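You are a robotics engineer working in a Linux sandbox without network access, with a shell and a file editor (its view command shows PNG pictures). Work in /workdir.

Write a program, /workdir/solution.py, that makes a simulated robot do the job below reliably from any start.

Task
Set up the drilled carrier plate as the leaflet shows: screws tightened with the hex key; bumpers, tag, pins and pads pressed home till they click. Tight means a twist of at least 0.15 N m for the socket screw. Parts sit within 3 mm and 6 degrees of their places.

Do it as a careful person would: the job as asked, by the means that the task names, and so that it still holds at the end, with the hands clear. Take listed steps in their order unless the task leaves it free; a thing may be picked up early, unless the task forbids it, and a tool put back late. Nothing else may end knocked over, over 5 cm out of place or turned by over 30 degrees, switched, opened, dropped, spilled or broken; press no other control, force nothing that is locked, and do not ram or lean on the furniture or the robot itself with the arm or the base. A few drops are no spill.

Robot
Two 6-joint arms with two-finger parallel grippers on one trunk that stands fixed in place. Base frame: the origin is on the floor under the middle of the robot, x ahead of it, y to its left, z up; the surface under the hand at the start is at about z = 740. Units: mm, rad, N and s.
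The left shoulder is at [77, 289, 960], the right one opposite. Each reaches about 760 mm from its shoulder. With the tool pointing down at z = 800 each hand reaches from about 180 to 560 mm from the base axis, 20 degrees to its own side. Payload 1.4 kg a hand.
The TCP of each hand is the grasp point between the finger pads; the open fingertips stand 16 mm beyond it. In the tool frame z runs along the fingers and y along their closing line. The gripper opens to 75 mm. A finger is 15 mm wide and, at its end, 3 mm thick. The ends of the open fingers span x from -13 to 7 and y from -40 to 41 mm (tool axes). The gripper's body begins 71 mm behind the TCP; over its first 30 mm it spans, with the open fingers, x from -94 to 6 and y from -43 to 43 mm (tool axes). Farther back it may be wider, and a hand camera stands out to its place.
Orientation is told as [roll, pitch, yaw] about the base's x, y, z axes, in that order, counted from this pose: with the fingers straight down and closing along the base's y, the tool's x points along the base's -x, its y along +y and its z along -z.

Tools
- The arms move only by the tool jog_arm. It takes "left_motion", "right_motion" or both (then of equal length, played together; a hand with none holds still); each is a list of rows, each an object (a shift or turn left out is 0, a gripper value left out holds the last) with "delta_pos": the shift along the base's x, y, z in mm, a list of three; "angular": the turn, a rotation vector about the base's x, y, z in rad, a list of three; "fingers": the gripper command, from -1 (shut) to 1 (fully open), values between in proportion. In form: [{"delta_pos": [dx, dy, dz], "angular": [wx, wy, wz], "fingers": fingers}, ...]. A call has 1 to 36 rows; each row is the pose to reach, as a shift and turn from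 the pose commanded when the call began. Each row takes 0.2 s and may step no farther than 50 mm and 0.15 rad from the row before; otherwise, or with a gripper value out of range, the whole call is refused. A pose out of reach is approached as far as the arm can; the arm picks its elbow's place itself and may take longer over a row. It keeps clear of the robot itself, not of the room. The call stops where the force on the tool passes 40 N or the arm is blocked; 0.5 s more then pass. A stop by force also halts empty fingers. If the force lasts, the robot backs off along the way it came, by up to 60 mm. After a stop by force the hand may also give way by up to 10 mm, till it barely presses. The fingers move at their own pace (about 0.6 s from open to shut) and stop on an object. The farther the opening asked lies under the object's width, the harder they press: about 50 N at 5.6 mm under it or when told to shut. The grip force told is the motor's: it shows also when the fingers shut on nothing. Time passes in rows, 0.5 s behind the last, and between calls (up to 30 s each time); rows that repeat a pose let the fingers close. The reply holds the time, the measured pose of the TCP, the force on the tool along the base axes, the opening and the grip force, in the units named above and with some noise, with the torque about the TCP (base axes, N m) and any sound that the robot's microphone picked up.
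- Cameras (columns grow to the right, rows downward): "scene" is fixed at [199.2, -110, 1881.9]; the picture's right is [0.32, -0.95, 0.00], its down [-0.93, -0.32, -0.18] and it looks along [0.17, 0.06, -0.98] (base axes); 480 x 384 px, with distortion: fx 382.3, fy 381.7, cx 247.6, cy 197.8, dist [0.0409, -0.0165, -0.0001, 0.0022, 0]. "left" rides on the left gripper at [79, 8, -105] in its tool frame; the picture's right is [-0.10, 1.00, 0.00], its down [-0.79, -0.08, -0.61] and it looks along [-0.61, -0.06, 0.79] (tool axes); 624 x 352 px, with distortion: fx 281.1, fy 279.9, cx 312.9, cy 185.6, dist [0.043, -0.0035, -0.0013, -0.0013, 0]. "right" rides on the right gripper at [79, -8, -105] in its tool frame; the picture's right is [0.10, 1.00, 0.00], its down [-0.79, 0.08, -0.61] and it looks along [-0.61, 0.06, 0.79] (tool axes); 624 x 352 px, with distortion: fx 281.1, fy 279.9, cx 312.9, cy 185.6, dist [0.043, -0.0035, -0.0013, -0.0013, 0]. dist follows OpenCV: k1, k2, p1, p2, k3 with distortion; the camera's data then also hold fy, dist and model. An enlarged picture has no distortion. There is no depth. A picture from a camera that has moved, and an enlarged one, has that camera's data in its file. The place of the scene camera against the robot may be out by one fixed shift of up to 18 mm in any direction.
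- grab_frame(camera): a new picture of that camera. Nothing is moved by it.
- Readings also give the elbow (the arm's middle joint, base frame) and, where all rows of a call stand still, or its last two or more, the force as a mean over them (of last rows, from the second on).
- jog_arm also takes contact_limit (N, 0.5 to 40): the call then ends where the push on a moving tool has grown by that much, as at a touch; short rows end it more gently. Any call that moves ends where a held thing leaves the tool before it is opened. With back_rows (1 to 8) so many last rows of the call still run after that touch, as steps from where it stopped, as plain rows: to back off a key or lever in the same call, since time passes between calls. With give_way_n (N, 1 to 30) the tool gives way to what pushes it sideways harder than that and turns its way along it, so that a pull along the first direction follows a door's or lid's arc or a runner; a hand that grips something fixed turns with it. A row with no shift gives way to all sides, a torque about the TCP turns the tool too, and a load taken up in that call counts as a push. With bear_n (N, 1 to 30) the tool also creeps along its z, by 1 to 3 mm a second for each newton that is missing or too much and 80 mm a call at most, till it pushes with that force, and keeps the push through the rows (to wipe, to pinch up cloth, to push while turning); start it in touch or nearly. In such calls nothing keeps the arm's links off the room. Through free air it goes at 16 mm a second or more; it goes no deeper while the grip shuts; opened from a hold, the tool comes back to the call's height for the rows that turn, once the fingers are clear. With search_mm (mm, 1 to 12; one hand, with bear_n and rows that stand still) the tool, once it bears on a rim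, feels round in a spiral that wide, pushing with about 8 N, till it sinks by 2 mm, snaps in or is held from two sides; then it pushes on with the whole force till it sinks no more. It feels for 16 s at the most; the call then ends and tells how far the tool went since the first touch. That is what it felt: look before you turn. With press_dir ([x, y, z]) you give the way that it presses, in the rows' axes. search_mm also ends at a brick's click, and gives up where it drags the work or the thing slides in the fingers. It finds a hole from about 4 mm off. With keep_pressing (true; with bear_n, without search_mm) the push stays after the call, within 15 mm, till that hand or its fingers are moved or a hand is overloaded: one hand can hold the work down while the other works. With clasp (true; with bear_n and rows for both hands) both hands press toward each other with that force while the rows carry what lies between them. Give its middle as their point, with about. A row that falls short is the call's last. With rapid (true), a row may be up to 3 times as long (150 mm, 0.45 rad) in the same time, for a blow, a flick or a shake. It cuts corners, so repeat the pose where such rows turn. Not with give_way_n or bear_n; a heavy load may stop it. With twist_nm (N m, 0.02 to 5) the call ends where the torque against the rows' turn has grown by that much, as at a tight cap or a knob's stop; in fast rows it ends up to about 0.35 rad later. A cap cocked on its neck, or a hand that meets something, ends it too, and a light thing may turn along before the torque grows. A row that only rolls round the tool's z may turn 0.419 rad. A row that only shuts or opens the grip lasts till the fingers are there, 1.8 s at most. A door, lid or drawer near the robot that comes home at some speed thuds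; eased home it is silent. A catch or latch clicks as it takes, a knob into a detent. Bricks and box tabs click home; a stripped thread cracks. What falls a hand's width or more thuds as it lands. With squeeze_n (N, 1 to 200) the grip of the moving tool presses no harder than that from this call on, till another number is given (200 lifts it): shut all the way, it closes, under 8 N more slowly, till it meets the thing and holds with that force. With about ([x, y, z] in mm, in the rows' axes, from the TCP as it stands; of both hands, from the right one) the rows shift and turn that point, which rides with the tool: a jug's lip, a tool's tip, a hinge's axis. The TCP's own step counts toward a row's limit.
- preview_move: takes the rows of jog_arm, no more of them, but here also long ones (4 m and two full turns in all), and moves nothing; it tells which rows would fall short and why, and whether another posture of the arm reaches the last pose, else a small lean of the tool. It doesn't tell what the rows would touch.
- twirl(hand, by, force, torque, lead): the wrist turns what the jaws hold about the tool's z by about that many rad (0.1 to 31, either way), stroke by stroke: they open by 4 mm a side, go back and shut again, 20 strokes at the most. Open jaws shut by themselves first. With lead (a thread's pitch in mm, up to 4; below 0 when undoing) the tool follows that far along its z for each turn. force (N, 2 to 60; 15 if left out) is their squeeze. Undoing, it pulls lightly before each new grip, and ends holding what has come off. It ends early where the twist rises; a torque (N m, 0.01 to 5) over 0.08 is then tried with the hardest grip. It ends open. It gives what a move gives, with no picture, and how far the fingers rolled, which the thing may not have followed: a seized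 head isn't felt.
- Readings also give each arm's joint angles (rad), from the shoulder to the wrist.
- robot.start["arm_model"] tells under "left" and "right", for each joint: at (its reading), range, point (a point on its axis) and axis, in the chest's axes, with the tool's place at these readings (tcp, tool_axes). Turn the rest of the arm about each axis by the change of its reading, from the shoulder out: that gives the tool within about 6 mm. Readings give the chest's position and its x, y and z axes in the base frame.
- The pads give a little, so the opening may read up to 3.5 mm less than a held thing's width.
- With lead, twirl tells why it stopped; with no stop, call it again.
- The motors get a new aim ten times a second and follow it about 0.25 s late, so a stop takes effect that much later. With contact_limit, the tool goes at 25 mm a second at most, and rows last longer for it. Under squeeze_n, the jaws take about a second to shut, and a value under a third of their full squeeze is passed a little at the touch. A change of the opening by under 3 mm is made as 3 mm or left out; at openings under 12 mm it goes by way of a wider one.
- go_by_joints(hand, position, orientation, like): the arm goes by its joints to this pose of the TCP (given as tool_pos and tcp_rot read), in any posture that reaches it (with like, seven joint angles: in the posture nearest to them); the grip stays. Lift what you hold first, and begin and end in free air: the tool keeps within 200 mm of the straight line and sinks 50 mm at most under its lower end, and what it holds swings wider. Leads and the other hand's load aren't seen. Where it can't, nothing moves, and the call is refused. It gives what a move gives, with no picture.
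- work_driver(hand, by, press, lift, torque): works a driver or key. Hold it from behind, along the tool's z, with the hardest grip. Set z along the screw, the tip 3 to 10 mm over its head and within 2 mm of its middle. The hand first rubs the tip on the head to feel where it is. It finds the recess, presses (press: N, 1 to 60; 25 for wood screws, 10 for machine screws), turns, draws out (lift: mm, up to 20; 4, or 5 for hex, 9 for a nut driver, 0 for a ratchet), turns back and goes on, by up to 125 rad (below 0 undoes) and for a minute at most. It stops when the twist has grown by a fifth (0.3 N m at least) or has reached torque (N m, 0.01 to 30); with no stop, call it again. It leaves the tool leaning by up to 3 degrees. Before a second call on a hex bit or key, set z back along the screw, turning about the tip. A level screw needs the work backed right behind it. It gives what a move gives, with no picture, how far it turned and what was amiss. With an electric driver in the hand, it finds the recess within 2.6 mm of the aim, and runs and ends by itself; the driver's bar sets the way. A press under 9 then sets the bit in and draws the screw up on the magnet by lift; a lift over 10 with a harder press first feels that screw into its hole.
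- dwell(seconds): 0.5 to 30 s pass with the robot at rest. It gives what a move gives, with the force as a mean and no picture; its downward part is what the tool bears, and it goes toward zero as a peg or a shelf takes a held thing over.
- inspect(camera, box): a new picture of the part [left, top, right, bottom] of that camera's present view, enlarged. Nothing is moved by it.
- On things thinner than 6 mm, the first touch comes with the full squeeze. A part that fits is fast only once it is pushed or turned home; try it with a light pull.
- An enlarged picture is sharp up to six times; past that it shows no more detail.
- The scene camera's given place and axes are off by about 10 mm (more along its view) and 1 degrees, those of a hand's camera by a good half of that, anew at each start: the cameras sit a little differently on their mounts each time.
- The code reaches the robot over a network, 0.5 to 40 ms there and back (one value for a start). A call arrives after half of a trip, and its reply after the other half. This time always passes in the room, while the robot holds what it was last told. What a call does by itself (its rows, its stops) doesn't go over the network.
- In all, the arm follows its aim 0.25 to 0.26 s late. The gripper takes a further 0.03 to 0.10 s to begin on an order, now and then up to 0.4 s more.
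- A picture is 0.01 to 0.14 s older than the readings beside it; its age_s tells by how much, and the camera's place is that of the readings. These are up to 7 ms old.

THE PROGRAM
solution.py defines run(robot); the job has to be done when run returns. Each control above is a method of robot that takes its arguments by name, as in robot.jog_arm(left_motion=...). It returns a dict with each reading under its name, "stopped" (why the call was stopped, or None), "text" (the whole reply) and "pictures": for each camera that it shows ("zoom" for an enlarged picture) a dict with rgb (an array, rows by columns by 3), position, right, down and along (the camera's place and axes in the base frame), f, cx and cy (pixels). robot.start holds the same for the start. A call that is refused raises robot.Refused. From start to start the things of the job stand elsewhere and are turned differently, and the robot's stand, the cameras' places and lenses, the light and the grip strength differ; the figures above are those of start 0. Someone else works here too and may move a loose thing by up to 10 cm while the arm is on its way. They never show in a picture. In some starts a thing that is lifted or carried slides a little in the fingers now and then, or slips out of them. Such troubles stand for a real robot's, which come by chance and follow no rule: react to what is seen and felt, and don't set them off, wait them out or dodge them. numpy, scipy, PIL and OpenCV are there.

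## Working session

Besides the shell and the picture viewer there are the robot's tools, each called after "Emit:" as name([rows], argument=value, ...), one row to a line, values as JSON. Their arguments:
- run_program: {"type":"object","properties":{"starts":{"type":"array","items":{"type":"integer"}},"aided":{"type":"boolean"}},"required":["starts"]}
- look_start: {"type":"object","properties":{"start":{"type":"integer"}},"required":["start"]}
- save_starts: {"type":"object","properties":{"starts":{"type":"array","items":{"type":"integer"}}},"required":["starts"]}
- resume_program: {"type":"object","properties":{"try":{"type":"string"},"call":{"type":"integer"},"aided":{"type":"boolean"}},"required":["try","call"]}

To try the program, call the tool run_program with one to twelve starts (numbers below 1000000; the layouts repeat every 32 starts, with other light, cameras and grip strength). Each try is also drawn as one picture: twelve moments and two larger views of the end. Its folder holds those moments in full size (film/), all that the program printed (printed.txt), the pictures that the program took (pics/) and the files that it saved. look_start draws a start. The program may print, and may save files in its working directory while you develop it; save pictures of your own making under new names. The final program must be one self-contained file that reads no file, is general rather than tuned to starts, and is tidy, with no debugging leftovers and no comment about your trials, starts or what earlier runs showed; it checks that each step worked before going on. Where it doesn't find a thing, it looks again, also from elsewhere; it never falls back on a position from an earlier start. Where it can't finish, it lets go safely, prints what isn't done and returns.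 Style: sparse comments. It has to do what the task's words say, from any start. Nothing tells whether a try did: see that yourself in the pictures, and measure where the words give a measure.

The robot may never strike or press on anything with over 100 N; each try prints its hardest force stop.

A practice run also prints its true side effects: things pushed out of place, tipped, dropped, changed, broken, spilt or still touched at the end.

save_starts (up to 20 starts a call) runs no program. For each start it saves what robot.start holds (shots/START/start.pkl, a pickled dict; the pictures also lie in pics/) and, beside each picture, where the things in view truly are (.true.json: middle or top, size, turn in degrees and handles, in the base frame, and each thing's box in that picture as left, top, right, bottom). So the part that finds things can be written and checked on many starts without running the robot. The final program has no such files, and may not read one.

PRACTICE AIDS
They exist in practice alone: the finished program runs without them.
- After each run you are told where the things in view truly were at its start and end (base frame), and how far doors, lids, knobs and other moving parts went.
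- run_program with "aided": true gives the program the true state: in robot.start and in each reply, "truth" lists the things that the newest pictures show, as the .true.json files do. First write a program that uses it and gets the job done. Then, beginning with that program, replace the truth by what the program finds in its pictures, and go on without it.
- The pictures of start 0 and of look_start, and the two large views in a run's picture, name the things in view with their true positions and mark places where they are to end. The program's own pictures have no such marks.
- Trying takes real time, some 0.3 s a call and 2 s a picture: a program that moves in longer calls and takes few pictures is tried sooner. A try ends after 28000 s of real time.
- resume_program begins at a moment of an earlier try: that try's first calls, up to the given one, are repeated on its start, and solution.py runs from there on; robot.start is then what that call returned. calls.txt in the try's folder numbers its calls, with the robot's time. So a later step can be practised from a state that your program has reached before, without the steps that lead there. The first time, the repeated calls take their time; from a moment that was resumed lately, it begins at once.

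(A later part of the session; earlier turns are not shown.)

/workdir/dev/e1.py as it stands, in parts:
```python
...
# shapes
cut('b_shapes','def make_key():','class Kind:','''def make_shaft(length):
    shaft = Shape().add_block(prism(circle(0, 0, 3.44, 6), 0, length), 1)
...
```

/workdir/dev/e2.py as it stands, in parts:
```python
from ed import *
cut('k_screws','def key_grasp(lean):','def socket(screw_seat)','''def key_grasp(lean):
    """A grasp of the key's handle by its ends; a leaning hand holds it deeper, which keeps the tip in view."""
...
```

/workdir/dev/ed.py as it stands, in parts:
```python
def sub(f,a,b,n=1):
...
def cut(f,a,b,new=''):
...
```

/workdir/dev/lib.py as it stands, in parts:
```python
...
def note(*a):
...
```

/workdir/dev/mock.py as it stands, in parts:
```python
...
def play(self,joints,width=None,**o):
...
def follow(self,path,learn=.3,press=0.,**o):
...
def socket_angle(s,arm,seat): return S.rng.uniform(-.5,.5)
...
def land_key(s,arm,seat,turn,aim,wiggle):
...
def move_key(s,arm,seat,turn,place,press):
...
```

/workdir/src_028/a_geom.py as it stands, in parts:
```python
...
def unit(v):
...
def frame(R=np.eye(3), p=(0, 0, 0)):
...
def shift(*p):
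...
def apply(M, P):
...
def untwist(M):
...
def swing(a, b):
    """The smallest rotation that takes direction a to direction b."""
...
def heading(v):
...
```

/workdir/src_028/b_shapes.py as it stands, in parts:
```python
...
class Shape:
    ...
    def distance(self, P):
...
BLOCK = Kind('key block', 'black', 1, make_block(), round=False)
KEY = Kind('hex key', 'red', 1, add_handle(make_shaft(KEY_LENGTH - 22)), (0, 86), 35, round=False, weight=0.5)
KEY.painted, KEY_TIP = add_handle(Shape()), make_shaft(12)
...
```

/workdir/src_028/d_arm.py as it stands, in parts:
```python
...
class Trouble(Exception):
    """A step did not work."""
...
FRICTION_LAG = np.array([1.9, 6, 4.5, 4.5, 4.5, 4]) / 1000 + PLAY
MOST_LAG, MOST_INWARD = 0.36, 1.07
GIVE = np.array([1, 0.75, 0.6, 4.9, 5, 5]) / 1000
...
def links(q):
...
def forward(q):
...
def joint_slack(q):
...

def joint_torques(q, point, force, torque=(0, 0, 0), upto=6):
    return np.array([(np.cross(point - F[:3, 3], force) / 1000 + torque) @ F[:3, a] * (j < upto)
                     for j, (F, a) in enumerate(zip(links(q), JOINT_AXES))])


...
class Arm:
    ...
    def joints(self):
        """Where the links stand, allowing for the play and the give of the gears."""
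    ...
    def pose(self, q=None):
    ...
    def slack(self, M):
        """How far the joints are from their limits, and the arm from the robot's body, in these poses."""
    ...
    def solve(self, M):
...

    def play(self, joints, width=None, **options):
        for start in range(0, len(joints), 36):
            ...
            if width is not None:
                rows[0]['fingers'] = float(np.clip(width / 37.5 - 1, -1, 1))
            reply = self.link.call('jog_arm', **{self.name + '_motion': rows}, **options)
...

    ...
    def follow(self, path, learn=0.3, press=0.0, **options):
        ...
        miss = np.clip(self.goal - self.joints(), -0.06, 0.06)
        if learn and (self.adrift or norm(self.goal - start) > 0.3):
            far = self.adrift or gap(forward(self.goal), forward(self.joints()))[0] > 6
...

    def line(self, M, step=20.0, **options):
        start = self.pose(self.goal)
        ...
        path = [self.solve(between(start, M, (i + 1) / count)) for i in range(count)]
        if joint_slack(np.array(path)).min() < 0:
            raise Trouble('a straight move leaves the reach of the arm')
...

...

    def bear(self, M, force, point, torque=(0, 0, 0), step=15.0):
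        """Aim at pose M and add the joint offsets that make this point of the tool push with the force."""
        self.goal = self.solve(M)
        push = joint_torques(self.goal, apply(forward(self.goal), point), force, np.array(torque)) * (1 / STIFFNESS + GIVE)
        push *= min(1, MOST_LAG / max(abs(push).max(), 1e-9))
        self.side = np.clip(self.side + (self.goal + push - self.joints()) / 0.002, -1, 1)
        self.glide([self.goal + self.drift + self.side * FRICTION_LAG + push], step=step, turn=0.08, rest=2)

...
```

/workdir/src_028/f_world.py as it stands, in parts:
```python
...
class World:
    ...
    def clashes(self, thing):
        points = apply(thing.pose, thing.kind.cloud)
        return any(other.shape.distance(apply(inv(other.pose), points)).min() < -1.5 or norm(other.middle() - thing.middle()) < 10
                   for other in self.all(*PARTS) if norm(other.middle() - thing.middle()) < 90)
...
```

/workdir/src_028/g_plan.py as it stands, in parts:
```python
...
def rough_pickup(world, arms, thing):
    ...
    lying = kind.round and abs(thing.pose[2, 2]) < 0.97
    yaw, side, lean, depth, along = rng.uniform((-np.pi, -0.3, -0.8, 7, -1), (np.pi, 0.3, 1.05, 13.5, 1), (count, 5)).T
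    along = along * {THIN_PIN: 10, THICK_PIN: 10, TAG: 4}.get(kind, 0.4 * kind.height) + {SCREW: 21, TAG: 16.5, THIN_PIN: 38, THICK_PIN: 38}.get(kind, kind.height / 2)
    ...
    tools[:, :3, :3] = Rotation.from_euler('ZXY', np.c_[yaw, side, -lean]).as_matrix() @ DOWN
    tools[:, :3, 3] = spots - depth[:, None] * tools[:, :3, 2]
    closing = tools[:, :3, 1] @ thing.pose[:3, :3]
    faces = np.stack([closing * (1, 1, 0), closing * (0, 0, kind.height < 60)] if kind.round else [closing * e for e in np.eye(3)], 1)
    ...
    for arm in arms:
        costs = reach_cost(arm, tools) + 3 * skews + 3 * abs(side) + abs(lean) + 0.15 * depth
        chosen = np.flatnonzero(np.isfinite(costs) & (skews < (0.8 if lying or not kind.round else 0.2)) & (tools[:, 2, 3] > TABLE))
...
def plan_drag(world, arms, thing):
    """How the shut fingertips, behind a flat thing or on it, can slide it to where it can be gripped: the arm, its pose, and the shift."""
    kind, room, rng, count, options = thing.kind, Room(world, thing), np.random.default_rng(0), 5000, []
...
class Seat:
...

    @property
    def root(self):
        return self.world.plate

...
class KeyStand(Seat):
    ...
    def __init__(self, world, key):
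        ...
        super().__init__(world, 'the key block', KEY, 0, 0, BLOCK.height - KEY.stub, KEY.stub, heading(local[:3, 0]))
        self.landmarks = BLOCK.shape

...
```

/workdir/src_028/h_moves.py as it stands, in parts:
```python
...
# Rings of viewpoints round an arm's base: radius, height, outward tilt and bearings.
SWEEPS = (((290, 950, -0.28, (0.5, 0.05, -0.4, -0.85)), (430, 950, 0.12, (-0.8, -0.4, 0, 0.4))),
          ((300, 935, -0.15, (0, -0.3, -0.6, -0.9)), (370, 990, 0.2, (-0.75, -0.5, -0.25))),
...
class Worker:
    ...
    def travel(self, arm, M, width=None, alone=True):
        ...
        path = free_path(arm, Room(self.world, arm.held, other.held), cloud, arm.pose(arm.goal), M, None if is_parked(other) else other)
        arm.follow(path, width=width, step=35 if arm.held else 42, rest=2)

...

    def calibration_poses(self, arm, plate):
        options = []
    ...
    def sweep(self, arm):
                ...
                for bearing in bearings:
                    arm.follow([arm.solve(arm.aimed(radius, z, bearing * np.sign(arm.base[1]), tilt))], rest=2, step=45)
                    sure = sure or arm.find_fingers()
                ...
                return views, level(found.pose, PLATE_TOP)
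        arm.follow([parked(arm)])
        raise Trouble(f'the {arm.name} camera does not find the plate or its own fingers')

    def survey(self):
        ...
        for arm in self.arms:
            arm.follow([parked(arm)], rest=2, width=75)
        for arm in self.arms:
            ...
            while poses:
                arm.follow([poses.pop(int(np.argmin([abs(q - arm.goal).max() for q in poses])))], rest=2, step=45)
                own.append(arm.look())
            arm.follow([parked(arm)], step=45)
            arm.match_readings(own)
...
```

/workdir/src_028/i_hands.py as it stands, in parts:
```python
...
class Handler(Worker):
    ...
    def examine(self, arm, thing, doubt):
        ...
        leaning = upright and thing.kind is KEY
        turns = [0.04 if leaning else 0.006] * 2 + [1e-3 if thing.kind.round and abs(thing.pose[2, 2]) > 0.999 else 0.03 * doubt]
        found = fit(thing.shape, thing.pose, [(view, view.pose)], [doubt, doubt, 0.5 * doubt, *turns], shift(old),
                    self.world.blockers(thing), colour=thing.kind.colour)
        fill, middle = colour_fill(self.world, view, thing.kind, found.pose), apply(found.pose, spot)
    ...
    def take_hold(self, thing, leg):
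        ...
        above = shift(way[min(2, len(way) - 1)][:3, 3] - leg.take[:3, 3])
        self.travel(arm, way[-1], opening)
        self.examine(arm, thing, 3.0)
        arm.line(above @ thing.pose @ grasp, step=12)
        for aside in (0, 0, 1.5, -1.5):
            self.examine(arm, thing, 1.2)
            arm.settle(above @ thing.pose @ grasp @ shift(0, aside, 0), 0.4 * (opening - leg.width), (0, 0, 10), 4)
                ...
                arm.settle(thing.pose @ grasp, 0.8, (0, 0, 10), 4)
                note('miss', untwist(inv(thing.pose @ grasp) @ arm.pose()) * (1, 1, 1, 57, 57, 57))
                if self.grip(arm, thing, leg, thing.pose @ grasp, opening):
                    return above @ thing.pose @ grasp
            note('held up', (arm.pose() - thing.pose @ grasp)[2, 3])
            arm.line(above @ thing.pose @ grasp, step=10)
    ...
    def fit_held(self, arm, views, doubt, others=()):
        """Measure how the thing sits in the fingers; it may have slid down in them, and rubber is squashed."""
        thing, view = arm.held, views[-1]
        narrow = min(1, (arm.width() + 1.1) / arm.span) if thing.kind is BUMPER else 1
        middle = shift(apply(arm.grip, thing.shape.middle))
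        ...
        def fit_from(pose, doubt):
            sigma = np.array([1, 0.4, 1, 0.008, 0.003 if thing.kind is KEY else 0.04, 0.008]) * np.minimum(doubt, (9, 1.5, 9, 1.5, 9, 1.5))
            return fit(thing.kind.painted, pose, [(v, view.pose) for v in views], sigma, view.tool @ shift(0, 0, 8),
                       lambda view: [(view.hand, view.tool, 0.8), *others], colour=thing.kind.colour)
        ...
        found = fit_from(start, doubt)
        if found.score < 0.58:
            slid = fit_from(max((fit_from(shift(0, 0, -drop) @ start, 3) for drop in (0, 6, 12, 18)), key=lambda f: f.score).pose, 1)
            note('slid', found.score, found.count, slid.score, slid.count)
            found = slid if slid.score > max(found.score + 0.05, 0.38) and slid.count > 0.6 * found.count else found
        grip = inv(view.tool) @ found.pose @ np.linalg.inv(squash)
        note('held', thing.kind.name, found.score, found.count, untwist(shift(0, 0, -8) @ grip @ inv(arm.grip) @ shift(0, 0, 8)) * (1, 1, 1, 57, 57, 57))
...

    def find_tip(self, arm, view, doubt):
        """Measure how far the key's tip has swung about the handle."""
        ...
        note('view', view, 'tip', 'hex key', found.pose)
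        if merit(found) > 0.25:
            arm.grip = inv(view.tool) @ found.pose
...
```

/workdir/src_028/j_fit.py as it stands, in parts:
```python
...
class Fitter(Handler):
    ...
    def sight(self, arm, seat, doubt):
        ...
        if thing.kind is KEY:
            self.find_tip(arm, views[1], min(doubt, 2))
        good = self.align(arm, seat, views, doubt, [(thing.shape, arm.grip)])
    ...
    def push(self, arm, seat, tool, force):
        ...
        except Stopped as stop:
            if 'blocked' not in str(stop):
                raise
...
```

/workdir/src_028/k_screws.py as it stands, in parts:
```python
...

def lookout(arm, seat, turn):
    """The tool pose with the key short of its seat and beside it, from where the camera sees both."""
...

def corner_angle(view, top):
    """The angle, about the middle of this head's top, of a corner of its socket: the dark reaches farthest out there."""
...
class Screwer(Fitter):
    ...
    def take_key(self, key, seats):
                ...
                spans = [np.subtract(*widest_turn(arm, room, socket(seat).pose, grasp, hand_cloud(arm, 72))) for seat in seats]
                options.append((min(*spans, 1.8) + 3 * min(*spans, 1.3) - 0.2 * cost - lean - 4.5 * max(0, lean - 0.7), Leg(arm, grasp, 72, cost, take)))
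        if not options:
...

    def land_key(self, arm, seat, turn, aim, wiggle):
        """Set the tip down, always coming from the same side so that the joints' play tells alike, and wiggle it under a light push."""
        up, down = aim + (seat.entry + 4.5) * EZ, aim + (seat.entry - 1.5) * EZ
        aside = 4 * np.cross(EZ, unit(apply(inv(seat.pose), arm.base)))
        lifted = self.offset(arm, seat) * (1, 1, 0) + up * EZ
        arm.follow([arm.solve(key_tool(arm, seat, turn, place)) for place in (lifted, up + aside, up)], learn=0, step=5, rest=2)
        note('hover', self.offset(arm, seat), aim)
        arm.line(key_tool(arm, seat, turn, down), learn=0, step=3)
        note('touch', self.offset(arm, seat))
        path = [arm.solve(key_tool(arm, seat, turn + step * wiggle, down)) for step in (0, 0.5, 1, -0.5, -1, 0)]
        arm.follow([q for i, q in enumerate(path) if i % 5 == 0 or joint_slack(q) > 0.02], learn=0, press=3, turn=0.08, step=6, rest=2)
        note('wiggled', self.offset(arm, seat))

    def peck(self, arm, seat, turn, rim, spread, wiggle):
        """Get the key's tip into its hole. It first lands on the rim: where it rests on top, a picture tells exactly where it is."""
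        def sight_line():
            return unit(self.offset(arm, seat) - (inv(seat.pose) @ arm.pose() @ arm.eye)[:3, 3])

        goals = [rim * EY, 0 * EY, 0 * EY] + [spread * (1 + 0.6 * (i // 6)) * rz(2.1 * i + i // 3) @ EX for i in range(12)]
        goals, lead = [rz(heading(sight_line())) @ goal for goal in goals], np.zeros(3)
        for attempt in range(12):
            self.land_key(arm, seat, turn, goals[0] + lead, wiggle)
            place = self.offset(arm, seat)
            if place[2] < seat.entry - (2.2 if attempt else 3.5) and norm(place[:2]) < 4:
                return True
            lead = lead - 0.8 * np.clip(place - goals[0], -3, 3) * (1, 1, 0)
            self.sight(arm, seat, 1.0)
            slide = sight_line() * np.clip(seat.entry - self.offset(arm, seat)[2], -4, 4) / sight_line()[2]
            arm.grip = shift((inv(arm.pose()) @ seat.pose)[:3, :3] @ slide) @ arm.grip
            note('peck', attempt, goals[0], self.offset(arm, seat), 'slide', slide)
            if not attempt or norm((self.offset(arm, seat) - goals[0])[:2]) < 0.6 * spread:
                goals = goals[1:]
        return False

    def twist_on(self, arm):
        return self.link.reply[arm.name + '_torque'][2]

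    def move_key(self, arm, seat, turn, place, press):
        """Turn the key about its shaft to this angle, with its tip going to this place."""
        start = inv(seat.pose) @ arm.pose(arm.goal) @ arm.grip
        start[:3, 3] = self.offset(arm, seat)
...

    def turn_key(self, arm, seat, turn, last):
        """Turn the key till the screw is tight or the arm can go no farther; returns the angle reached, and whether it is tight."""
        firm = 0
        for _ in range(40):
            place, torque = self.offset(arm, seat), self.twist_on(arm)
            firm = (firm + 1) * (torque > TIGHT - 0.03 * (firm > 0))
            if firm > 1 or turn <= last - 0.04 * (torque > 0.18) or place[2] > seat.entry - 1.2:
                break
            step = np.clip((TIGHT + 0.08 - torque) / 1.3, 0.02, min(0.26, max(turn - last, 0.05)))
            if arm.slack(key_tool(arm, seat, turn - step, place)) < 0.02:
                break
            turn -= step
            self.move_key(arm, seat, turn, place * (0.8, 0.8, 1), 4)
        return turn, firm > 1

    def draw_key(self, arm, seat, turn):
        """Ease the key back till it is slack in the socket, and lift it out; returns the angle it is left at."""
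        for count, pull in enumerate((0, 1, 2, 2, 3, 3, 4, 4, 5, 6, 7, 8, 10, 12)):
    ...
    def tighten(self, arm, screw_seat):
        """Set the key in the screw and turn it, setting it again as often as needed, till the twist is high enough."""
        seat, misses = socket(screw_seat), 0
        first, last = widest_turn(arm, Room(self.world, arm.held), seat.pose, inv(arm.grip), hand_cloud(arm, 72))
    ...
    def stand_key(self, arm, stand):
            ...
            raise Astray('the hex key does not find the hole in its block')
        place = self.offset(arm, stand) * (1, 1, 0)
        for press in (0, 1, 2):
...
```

View /workdir/v/a.png

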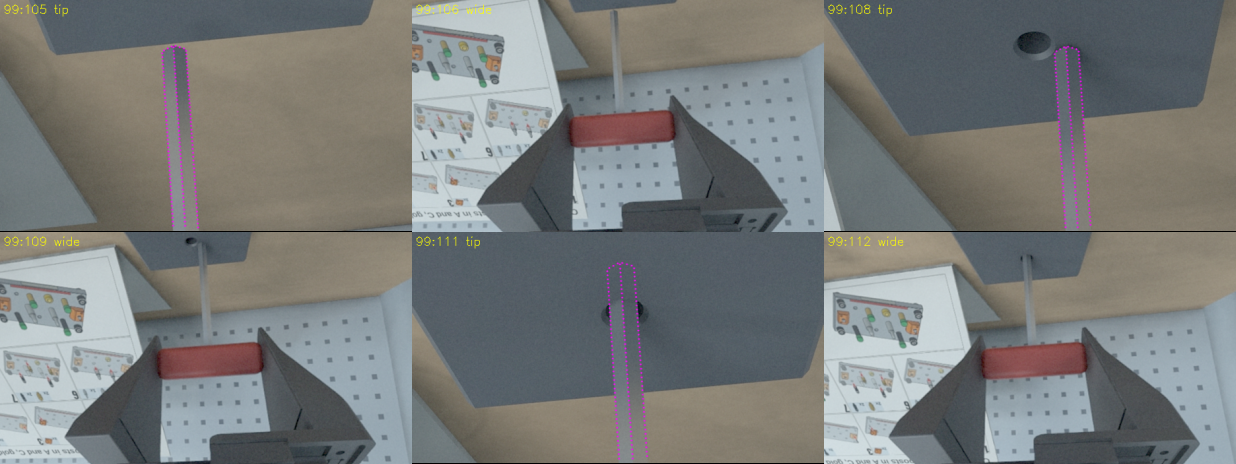

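```bash
cd /workdir/dev; cat ed.py; cat > e29.py <<'E'
from ed import *
# arm
sub('d_arm',"MOST_LAG, MOST_INWARD = 0.36, 1.07","MOST_LAG, MOST_INWARD = 0.36, 1.22")
sub('d_arm',"def play(self, joints, width=None, **options):","def play(self, joints, width=None, wait=0, **options):")
sub('d_arm',"rows[0]['fingers'] =","rows[min(wait, len(rows) - 1)]['fingers'] =")
cut('d_arm',"        if learn and (self.adrift or norm","    def line(self","""        if learn and (self.adrift or norm(self.goal - start) > 0.3 and gap(forward(self.goal), forward(self.joints()))[0] > 8):
            self.rebase(self.command - 0.9 * miss)
            self.adrift = False
        else:
            self.drift = self.drift + learn * np.clip(miss, -0.04, 0.04)

""")
sub('d_arm',"    def bear(self, M,",'''    def off_body(self, q):
        """How far the camera and the fingers are from the robot's own platform at these joint angles."""
        P = apply(shift(self.base) @ forward(q), np.array([(88, 10, -118), (0, 40, 5), (0, -40, 5)]) * self.mirror)
        return norm(np.maximum(P[:, ::2] - (150, 850), 0), axis=1).min() - 24

    def bear(self, M,''')
sub('d_arm',"        self.side = np.clip(self.side + (self.goal + push","        push *= next((s for s in np.linspace(1, 0.1, 19) if self.off_body(self.goal + self.drift + s * push) > 9), 0.1)\n        self.side = np.clip(self.side + (self.goal + push")
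sub('d_arm',"def bear(self, M, force, point, torque=(0, 0, 0), step=15.0):","def bear(self, M, force, point):")
sub('d_arm',"force, np.array(torque)) * (1","force) * (1")
sub('d_arm',"+ push], step=step, turn=0.08","+ push], step=15, turn=0.08")
sub('d_arm',"""def joint_torques(q, point, force, torque=(0, 0, 0), upto=6):
    return np.array([(np.cross(point - F[:3, 3], force) / 1000 + torque) @ F[:3, a] * (j < upto)
                     for j, (F, a) in enumerate(zip(links(q), JOINT_AXES))])""","""def joint_torques(q, point, force):
    return np.array([np.cross(point - F[:3, 3], force) @ F[:3, a] / 1000 for F, a in zip(links(q), JOINT_AXES)])""")
sub('d_arm',"        if joint_slack(np.array(path)).min() < 0:","        if joint_slack(np.array(path)).min() < -0.03:")
# moves
sub('h_moves',"(290, 950, -0.28,","(290, 950, -0.23,")
sub('h_moves',"arm.follow(path, width=width, step=35","arm.follow(path, width=width, wait=4, step=35")
sub('h_moves',"    def calibration_poses(self",'''    def swing(self, arm, q, width=None):
        """Go straight to joint angles high over the bench; falling short of them does no harm."""
        with contextlib.suppress(Stopped):
            arm.follow([q], rest=2, step=45, width=width)

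    def calibration_poses(self''')
sub('h_moves',"arm.follow([arm.solve(arm.aimed(radius, z, bearing * np.sign(arm.base[1]), tilt))], rest=2, step=45)","self.swing(arm, arm.solve(arm.aimed(radius, z, bearing * np.sign(arm.base[1]), tilt)))")
sub('h_moves',"        arm.follow([parked(arm)])\n","        self.swing(arm, parked(arm))\n")
sub('h_moves',"arm.follow([parked(arm)], rest=2, width=75)","self.swing(arm, parked(arm), 75)")
sub('h_moves',"arm.follow([poses.pop(int(np.argmin([abs(q - arm.goal).max() for q in poses])))], rest=2, step=45)","self.swing(arm, poses.pop(int(np.argmin([abs(q - arm.goal).max() for q in poses]))))")
sub('h_moves',"arm.follow([parked(arm)], step=45)","self.swing(arm, parked(arm))")
# hands
sub('i_hands',"turns = [0.04 if leaning else 0.006] * 2 + [1e-3 if thing.kind.round and abs(thing.pose[2, 2]) > 0.999 else 0.03 * doubt]",
 "turns = [0.04 if leaning else 0.006, 0.006, 1e-3 if thing.kind.round and abs(thing.pose[2, 2]) > 0.999 else 0.03 * doubt]")
sub('i_hands',"""[doubt, doubt, 0.5 * doubt, *turns], shift(old),
                    self.world""","""[doubt, doubt, 0.5 * doubt, *turns],
                    frame(rz(heading(thing.pose[:3, 0])), old), self.world""")
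sub('i_hands',"""        self.travel(arm, way[-1], opening)
        self.examine(arm, thing, 3.0)
""","""        self.travel(arm, way[-1], opening)
        if len(way) > 9:
            arm.follow([arm.solve(M) for M in way[:6:-1]], step=20, rest=2)
        self.examine(arm, thing, 3.0)
""")
sub('i_hands',"""                note('miss', untwist(inv(thing.pose @ grasp) @ arm.pose()) * (1, 1, 1, 57, 57, 57))
                if self.grip""","""                note('miss', untwist(inv(thing.pose @ grasp) @ arm.pose()) * (1, 1, 1, 57, 57, 57))
                if leg.width < 14 and thing.kind is SCREW and abs(thing.pose[2, 2]) < 0.5:
                    arm.line(shift(0, 0, -3 if leg.width < 9 else -1.5) @ thing.pose @ grasp, step=4, learn=0)
                if self.grip""")
cut('i_hands',"        if found.score < 0.58:\n            slid","        grip = inv(view.tool) @ found.pose @ np","""        for doubtful, convincing, starts in ((0.58, 0.38, [shift(0, 0, -drop) @ start for drop in (0, 6, 12, 18)]),
                                             (0.35, 0.5, [pivot @ frame(ry(a)) @ inv(pivot) @ start for a in np.linspace(-0.9, 0.9, 10)])):
            if found.score < doubtful:
                slid = fit_from(max((fit_from(pose, 3) for pose in starts), key=lambda f: f.score).pose, 1)
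                note('slid', found.score, found.count, slid.score, slid.count)
                found = slid if slid.score > max(found.score + 0.05, convincing) and slid.count > 0.6 * found.count else found
""")
sub('i_hands',"sigma, view.tool @ shift(0, 0, 8),","sigma, pivot,")
sub('i_hands',"        thing, view = arm.held, views[-1]\n","        thing, view, pivot = arm.held, views[-1], views[-1].tool @ shift(0, 0, 8)\n")
sub('i_hands',"it may have slid down in them, and","it may have slid or swung in them, and")
sub('i_hands',"def find_tip(self, arm, view, doubt):","def find_tip(self, arm, view, doubt, least):")
sub('i_hands',"if merit(found) > 0.25:","if merit(found) > least:")
sub('j_fit',"self.find_tip(arm, views[1], min(doubt, 2))","self.find_tip(arm, views[1], min(doubt, 2), 0.25 if seat.under else 0.1)")
sub('j_fit',"            if 'blocked' not in str(stop):","            if not re.search('blocked|fell short', str(stop)):")
# world
sub('f_world',"""other.shape.distance(apply(inv(other.pose), points)).min() < -1.5 or""","""np.mean(other.shape.distance(apply(inv(other.pose), points)) < -1.5) > 0.15 * thing.sure or""")
sub('b_shapes',"35, round=False, weight=0.5)","35, round=False, weight=0.5, lies=(86,))")
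# plan
sub('g_plan',"yaw, side, lean, depth, along = rng.uniform((-np.pi, -0.3, -0.8, 7, -1), (np.pi, 0.3, 1.05, 13.5, 1), (count, 5)).T",
 "yaw, side, lean, depth, along, aside = rng.uniform((-np.pi, -0.3, -0.8, 7, -1, -4), (np.pi, 0.3, 1.05, 13.5, 1, 4), (count, 6)).T")
sub('g_plan',"spots - depth[:, None] * tools[:, :3, 2]\n","spots - depth[:, None] * tools[:, :3, 2] + aside[:, None] * tools[:, :3, 0]\n")
sub('g_plan',"abs(lean) + 0.15 * depth","abs(lean) + 0.15 * depth + 0.15 * abs(aside)")
sub('g_plan',"behind a flat thing or on it","behind a low thing or on it")
cut('g_plan',"        self.landmarks = BLOCK.shape","    @property\n    def root(self):\n        return self.world.all(BLOCK)",'''        self.landmarks, self.upright = BLOCK.shape, self.local

    def adapt(self, arm):
        """Turn and lean this place a little if the hand that holds the key needs it; False if nothing brings it within reach."""
        axis, mouth = np.cross(EZ, unit(apply(inv(self.root), arm.base) * (1, 1, 0))), shift(0, 0, BLOCK.height)
        room, options = Room(self.world, arm.held), []
        for flip, turn, lean in itertools.product((0, np.pi), (0, 0.15, -0.15, 0.3, -0.3), (0, 0.03, 0.06, 0.1, -0.03, -0.06)):
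            local = mouth @ frame(rot(lean * axis)) @ inv(mouth) @ self.upright @ frame(rz(flip + turn))
            tools = np.array([self.root @ local @ shift(0, 0, z) @ inv(arm.grip) for z in (3, self.entry + 13)])
            if arm.slack(tools).min() > 0.03 and room.lack(tools, hand_cloud(arm, 75)).max() <= 0:
                options.append((min(arm.slack(tools).min(), 0.22) - abs(lean) - 0.15 * abs(turn) - 0.04 * flip, local))
        self.local = max(options, key=lambda option: option[0])[1] if options else self.upright
        return bool(options)

''')
# screws
cut('k_screws',"def lookout(arm, seat, turn):","def corner_angle",'''def lookout(arm, room, seat, turn):
    """The tool pose with the key short of its seat and beside it, from where the camera sees both, and how good that is."""
    over, options = key_tool(arm, seat, turn, (seat.entry + 13) * EZ), []
    back = rz(heading((over @ arm.eye - seat.pose)[:3, 3]))
    for short, aside in itertools.product((12, 22, 32, 0), (11, -11)):
        M = shift(back @ (short, aside, 0)) @ over
        _, down, along = apply(inv(M @ arm.eye) @ seat.pose, seat.entry * EZ)
        worth = min(arm.slack(M), 0.15) + min(down / along + 0.56, 0) - 0.02 * max(0, room.lack(M[None], hand_cloud(arm, 72, True))[0])
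        options.append((M, worth - 0.0005 * abs(short - 12)))
    return max(options, key=lambda option: option[1])


''')
sub('k_screws',"""                options.append((min(*spans, 1.8) + 3 * min(*spans, 1.3) - 0.2 * cost - lean""","""                cost += 5 * (arm.slack(shift(0, 0, 50) @ shift(8 * unit(key.pose[:3, 3] - arm.base)) @ take) < 0.05)
                options.append((min(*spans, 1.8) + 3 * min(*spans, 1.3) - 0.2 * cost - lean""")
cut('k_screws',"    def land_key(self","    def twist_on",'''    def land_key(self, arm, seat, turn, aim, wiggle):
        """Set the tip down, always coming from the same side so that the joints' play tells alike; wiggle it, or else just go deeper."""
        up, down = aim + (seat.entry + 4.5) * EZ, aim + (seat.entry - 1.5) * EZ
        aside = 4 * np.cross(EZ, unit(apply(inv(seat.pose), arm.base)))
        lifted = self.offset(arm, seat) * (1, 1, 0) + up * EZ
        arm.follow([arm.solve(key_tool(arm, seat, turn, place)) for place in (lifted, up + aside, up)], learn=0, step=5, rest=2)
        note('hover', self.offset(arm, seat), aim)
        arm.line(key_tool(arm, seat, turn, down), learn=0, step=3)
        note('touch', self.offset(arm, seat))
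        if wiggle:
            path = [arm.solve(key_tool(arm, seat, turn + step * wiggle, down)) for step in (0, 0.5, 1, -0.5, -1, 0)]
            arm.follow([q for i, q in enumerate(path) if i % 5 == 0 or joint_slack(q) > 0.02], learn=0, press=3, turn=0.08, step=6, rest=2)
        else:
            arm.line(key_tool(arm, seat, turn, down - 10 * EZ), learn=0, step=4, rest=2)
        note('wiggled', self.offset(arm, seat))

    def peck(self, arm, seat, turn, rim, spread, wiggle=0.0):
        """Get the key's tip into its hole. It first lands on the rim: where it rests on top, a picture tells exactly where it is."""
        def sight_line():
            return unit(self.offset(arm, seat) - (inv(seat.pose) @ arm.pose() @ arm.eye)[:3, 3])

        goals = [rim * EY, 0 * EY, 0 * EY] + [spread * rz(2.1 * i + i // 3) @ EX for i in range(6)]
        goals, lead = [rz(heading(sight_line())) @ goal for goal in goals], np.zeros(3)
        for attempt in range(8):
            self.land_key(arm, seat, turn, goals[0] + lead, wiggle)
            place = self.offset(arm, seat)
            sunk = seat.entry - place[2]
            if sunk > (2.2 if attempt else 3.5) and norm(place[:2]) < 4 if wiggle else sunk > 6:
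                return True
            lead = lead - 0.8 * np.clip(place - goals[0], -3, 3) * (1, 1, 0)
            seen = self.sight(arm, seat, 1.0)
            slide = sight_line() * np.clip(seat.entry - self.offset(arm, seat)[2], -4, 4) / sight_line()[2]
            arm.grip = shift((inv(arm.pose()) @ seat.pose)[:3, :3] @ slide) @ arm.grip
            note('peck', attempt, goals[0], self.offset(arm, seat), 'slide', slide)
            if wiggle and attempt and seen and norm(self.offset(arm, seat)[:2]) < 0.65:
                return True
            if not attempt or norm((self.offset(arm, seat) - goals[0])[:2]) < 0.6 * spread:
                goals = goals[1:]
        return False

''')
cut('k_screws',"    def turn_key(self","    def draw_key",'''    def turn_key(self, arm, seat, turn, last):
        """Turn the key till the screw is tight or the arm can go no farther; a tip that rests in the socket's mouth drops in on the way.
        Returns the angle reached, whether the key went in, and whether the screw is tight."""
        firm, engaged = 0, False
        for _ in range(40):
            place, torque = self.offset(arm, seat), self.twist_on(arm)
            if norm(place[:2]) > 4.5 or not -4.5 < place[2] < seat.entry + (-1.2 if engaged else 1.5):
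                break
            firm, engaged = (firm + 1) * (torque > TIGHT - 0.03 * (firm > 0)), engaged or place[2] < seat.entry - 2.2
            step = np.clip((TIGHT + 0.08 - torque) / 1.3, 0.02, min(0.26 if engaged else 0.17, max(turn - last, 0.05)))
            if firm > 1 or turn <= last - 0.04 * (torque > 0.18) or arm.slack(key_tool(arm, seat, turn - step, place)) < 0.02:
                break
            turn -= step
            self.move_key(arm, seat, turn, place * (0.8, 0.8, 1), 4)
        return turn, engaged, firm > 1

''')
cut('k_screws',"        seat, misses = socket(screw_seat), 0","        place = self.offset(arm, stand) * (1, 1, 0)",'''        seat, room, misses = socket(screw_seat), Room(self.world, arm.held), 0
        first, last = widest_turn(arm, room, seat.pose, inv(arm.grip), hand_cloud(arm, 72))
        first = min(first, (first + last) / 2 + 1.3) + 0.04
        note('tighten', np.degrees([first, last]))
        watch = max(np.linspace(first, last, 9), key=lambda turn: lookout(arm, room, seat, turn)[1])
        self.travel(arm, lookout(arm, room, seat, watch)[0])
        for _ in range(10):
            self.get_bearings(arm, seat)
            turn, engaged = first - (first - self.socket_angle(arm, seat)) % (np.pi / 3), False
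            arm.line(key_tool(arm, seat, turn, (seat.entry + 9) * EZ))
            if abs(turn - watch) > 0.3:
                self.sight(arm, seat, 1.5)
            if self.peck(arm, seat, turn, 3.5, 0.9 + 0.2 * misses, min(0.1 + 0.08 * misses, 0.3)):
                turn, engaged, screw_seat.tight = self.turn_key(arm, seat, turn, last)
            turn, misses = self.draw_key(arm, seat, turn), misses + (not engaged)
            if screw_seat.tight:
                self.sight(arm, seat, 2.0)
                return
            if misses > 3:
                break
            arm.line(lookout(arm, room, seat, watch)[0])
        raise Trouble(f'the key does not get {seat.name} tight')

    def stand_key(self, arm, stand):
        """Lower the key into its block and let it go."""
        if not stand.adapt(arm):
            raise Balked('the key block cannot be reached with this hold')
        self.travel(arm, lookout(arm, Room(self.world, arm.held), stand, 0)[0])
        self.get_bearings(arm, stand)
        stand.adapt(arm)
        arm.line(key_tool(arm, stand, 0, (stand.entry + 9) * EZ))
        if not self.peck(arm, stand, 0, 8, 2):
            arm.line(key_tool(arm, stand, 0, (stand.entry + 14) * EZ), step=6, learn=0)
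            raise Astray('the hex key does not find the hole in its block')
''')
sub('k_screws',"place = self.offset(arm, stand) * (1, 1, 0)","place = self.offset(arm, stand) * (0.7, 0.7, 0)")
E
python e29.py; grep -n "def fit" -B1 -A6 ../src/c_vision.py | head -30; grep -n "land_key\|find_tip\|move_key\|socket_angle\|turn_key" -A7 mock.py | head -80
```

```text
def sub(f,a,b,n=1):
    f='/workdir/src/'+f.removesuffix('.py')+'.py';s=open(f).read();assert a in s,(f,a);assert n==0 or s.count(a)==1,(f,a,s.count(a));open(f,'w').write(s.replace(a,b))
def cut(f,a,b,new=''):
    "replace from the start of a up to (not including) b"
    f='/workdir/src/'+f.removesuffix('.py')+'.py';s=open(f).read();i=s.index(a);j=s.index(b,i+1) if b else len(s);open(f,'w').write(s[:i]+new+s[j:])
148-
149:def fit(shape, M, shots, sigma, pivot=None, blockers=(), search=True, colour=None):
150-    """Fit the pose M to the shots, a list of (view, camera pose); sigma is its doubt as a twist in the pivot frame."""
151-    pivot = M if pivot is None else pivot
152-    prior = np.diag(np.square(sigma)) if np.ndim(sigma) == 1 else sigma
153-    firm = np.linalg.inv(prior)
154-    rng = np.random.default_rng(0)
155-    x, spread = np.zeros(6), prior
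38:                if d[j]<-.6 and (k[j]<nh or not any(s in where() for s in('enter','push','tighten','set_down','pick','return_key','rise<take_key','stand_key','peck','take_key'))):
39-                    key=(where(),name,'hand' if k[j]<nh else 'held');S.coll[key]=min(S.coll.get(key,0),round(d[j],1))
40-        o=job.other(arm)
41-        if hand_distance([M],hand_cloud(arm,w),o)<0 and 'hand_over' not in where(): S.coll[(where(),'other hand','')]=-1
42-def follow(self,path,learn=.3,press=0.,**o):
43-    if min(joint_slack(q) for q in path)<0: S.coll[(where(),'limit','')]=-1
44-    if COLL: collide(self,path,o.get('width'))
45-    _follow(self,path,0,press,**o)
--
86:Handler.find_tip=lambda *a:None
87:def socket_angle(s,arm,seat): return S.rng.uniform(-.5,.5)
88:Screwer.socket_angle=socket_angle
89:_lk=Screwer.land_key
90:def land_key(s,arm,seat,turn,aim,wiggle):
91-    _lk(s,arm,seat,turn,aim,wiggle)
92-    z=seat.entry if norm(aim[:2])>.7 or chance(2) else seat.entry-3.8
93-    arm.line(key_tool(arm,seat,turn,aim*(1,1,0)+z*EZ),learn=0)
94:Screwer.land_key=land_key
95:_mk=Screwer.move_key
96:def move_key(s,arm,seat,turn,place,press):
97-    was=heading((inv(seat.pose)@arm.pose()@arm.grip)[:3,0]);place=np.array(place,float)
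98-    if press>0: place[2]=0;S.left-=wrap(was-turn)
99-    _mk(s,arm,seat,turn,place,press)
100-    s.link.reply[arm.name+'_torque']=[0,0,.04+1.3*max(0,-S.left) if press>0 else 0.]
101:Screwer.move_key=move_key
102-def pre_stroke(s,arm,screw,grasp,first,span): S.width=12.;S.sunk[screw]=S.sunk.get(screw,0)+.8*span*PITCH/6.283
103-wrap_method(Screwer,'stroke',pre_stroke)
104-_sh=Screwer.screw_height
105-def screw_height(s,arm,seat,doubt):
106-    _sh(s,arm,seat,doubt);S.z0.setdefault(seat.thing,seat.pose[2,3]);return S.z0[seat.thing]-S.sunk.get(seat.thing,0)-seat.pose[2,3]
107-Screwer.screw_height=screw_height
108-if hasattr(Job,'drag'):
```

```bash
cd /workdir; wc src/*; ls dev | head -100; cat dev/plan.py; cat dev/drive.py
```

```text
    99    283   2055 src/a_geom.py
   317   2216  16361 src/b_shapes.py
   187   1330   9877 src/c_vision.py
   338   2130  17108 src/d_arm.py
    73    407   3172 src/e_plate.py
   264   1886  15907 src/f_world.py
   432   3404  25341 src/g_plan.py
   198   1192   9964 src/h_moves.py
   223   1473  12765 src/i_hands.py
   159   1007   8765 src/j_fit.py
   278   2114  16391 src/k_screws.py
   221   1125  11019 src/l_job.py
  2789  18567 148725 total
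__pycache__
att.py
base.py
body.pkl
bodyx.pkl
cal0.py
ck
colours.pkl
drive.py
drive_ins.py
e1.py
e2.py
e29.py
e3.py
e4.py
e5.py
ed.py
ev.sh
ex1.pkl
ex2_0.pkl
ex2_3.pkl
ex2_30.pkl
ex3_0.pkl
ex3_1.pkl
ex3_2.pkl
ex3_30.pkl
ex4_0.pkl
ex4_19.pkl
ex4_6.pkl
ex4r_0.pkl
ex4r_19.pkl
ex4r_6.pkl
ex5.py
ex6.py
ex6_0.pkl
fing.py
flex.pkl
hand.pkl
harness.py
ins0.pkl
ins0b.pkl
ins8b.pkl
key0.pkl
key1.pkl
keysum.py
ky.py
lands0.pkl
lands8.pkl
let.py
lg.sh
lib.py
log.sh
mock.py
near.py
pairs0.pkl
pfit.py
plan.py
plates.pkl
plot.py
seq.py
show.py
stair.npy
stub.py
sv
t1.pkl
t1.py
t10.py
t100.py
t101.py
t102.py
t103.py
t11.pkl
t11.py
t12.py
t13.py
t14.py
t15.py
t2.py
t20.py
t21.py
t22.py
t23.py
t24.py
t25.py
t26.py
t27.py
t28.py
t3.py
t30.py
t31.py
t4.py
t40.py
t41.py
t42.py
t5.py
t50.py
t51.py
t52.py
t53.py
t54.py
SPAN=2300
def select(job): pass
exec(open('/workdir/dev/plan.py').read())
def hook(tag,job,*a):
    if tag in('seat','screws','survey'): checkpoint(job,tag)
    if tag=='survey':
        print('survey',f"t {job.link.reply['t']:.0f}",check_world(job.world,startno()%32));select(job)
HOOKS.append(hook)
def run(robot):
    job,spy=restore(robot);LIMIT[0]=robot.start['t']+SPAN
    try:
        if job is None: job=Job(spy);job.run()
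        else: job.survey=lambda:None;steps=job.steps;lib.make_steps=lambda w:steps;job.run()
    except Abort: print('ABORT')
    finally:
        print(f"t {spy.t:.0f} calls {spy.n} cpu {time.process_time():.0f}")
```

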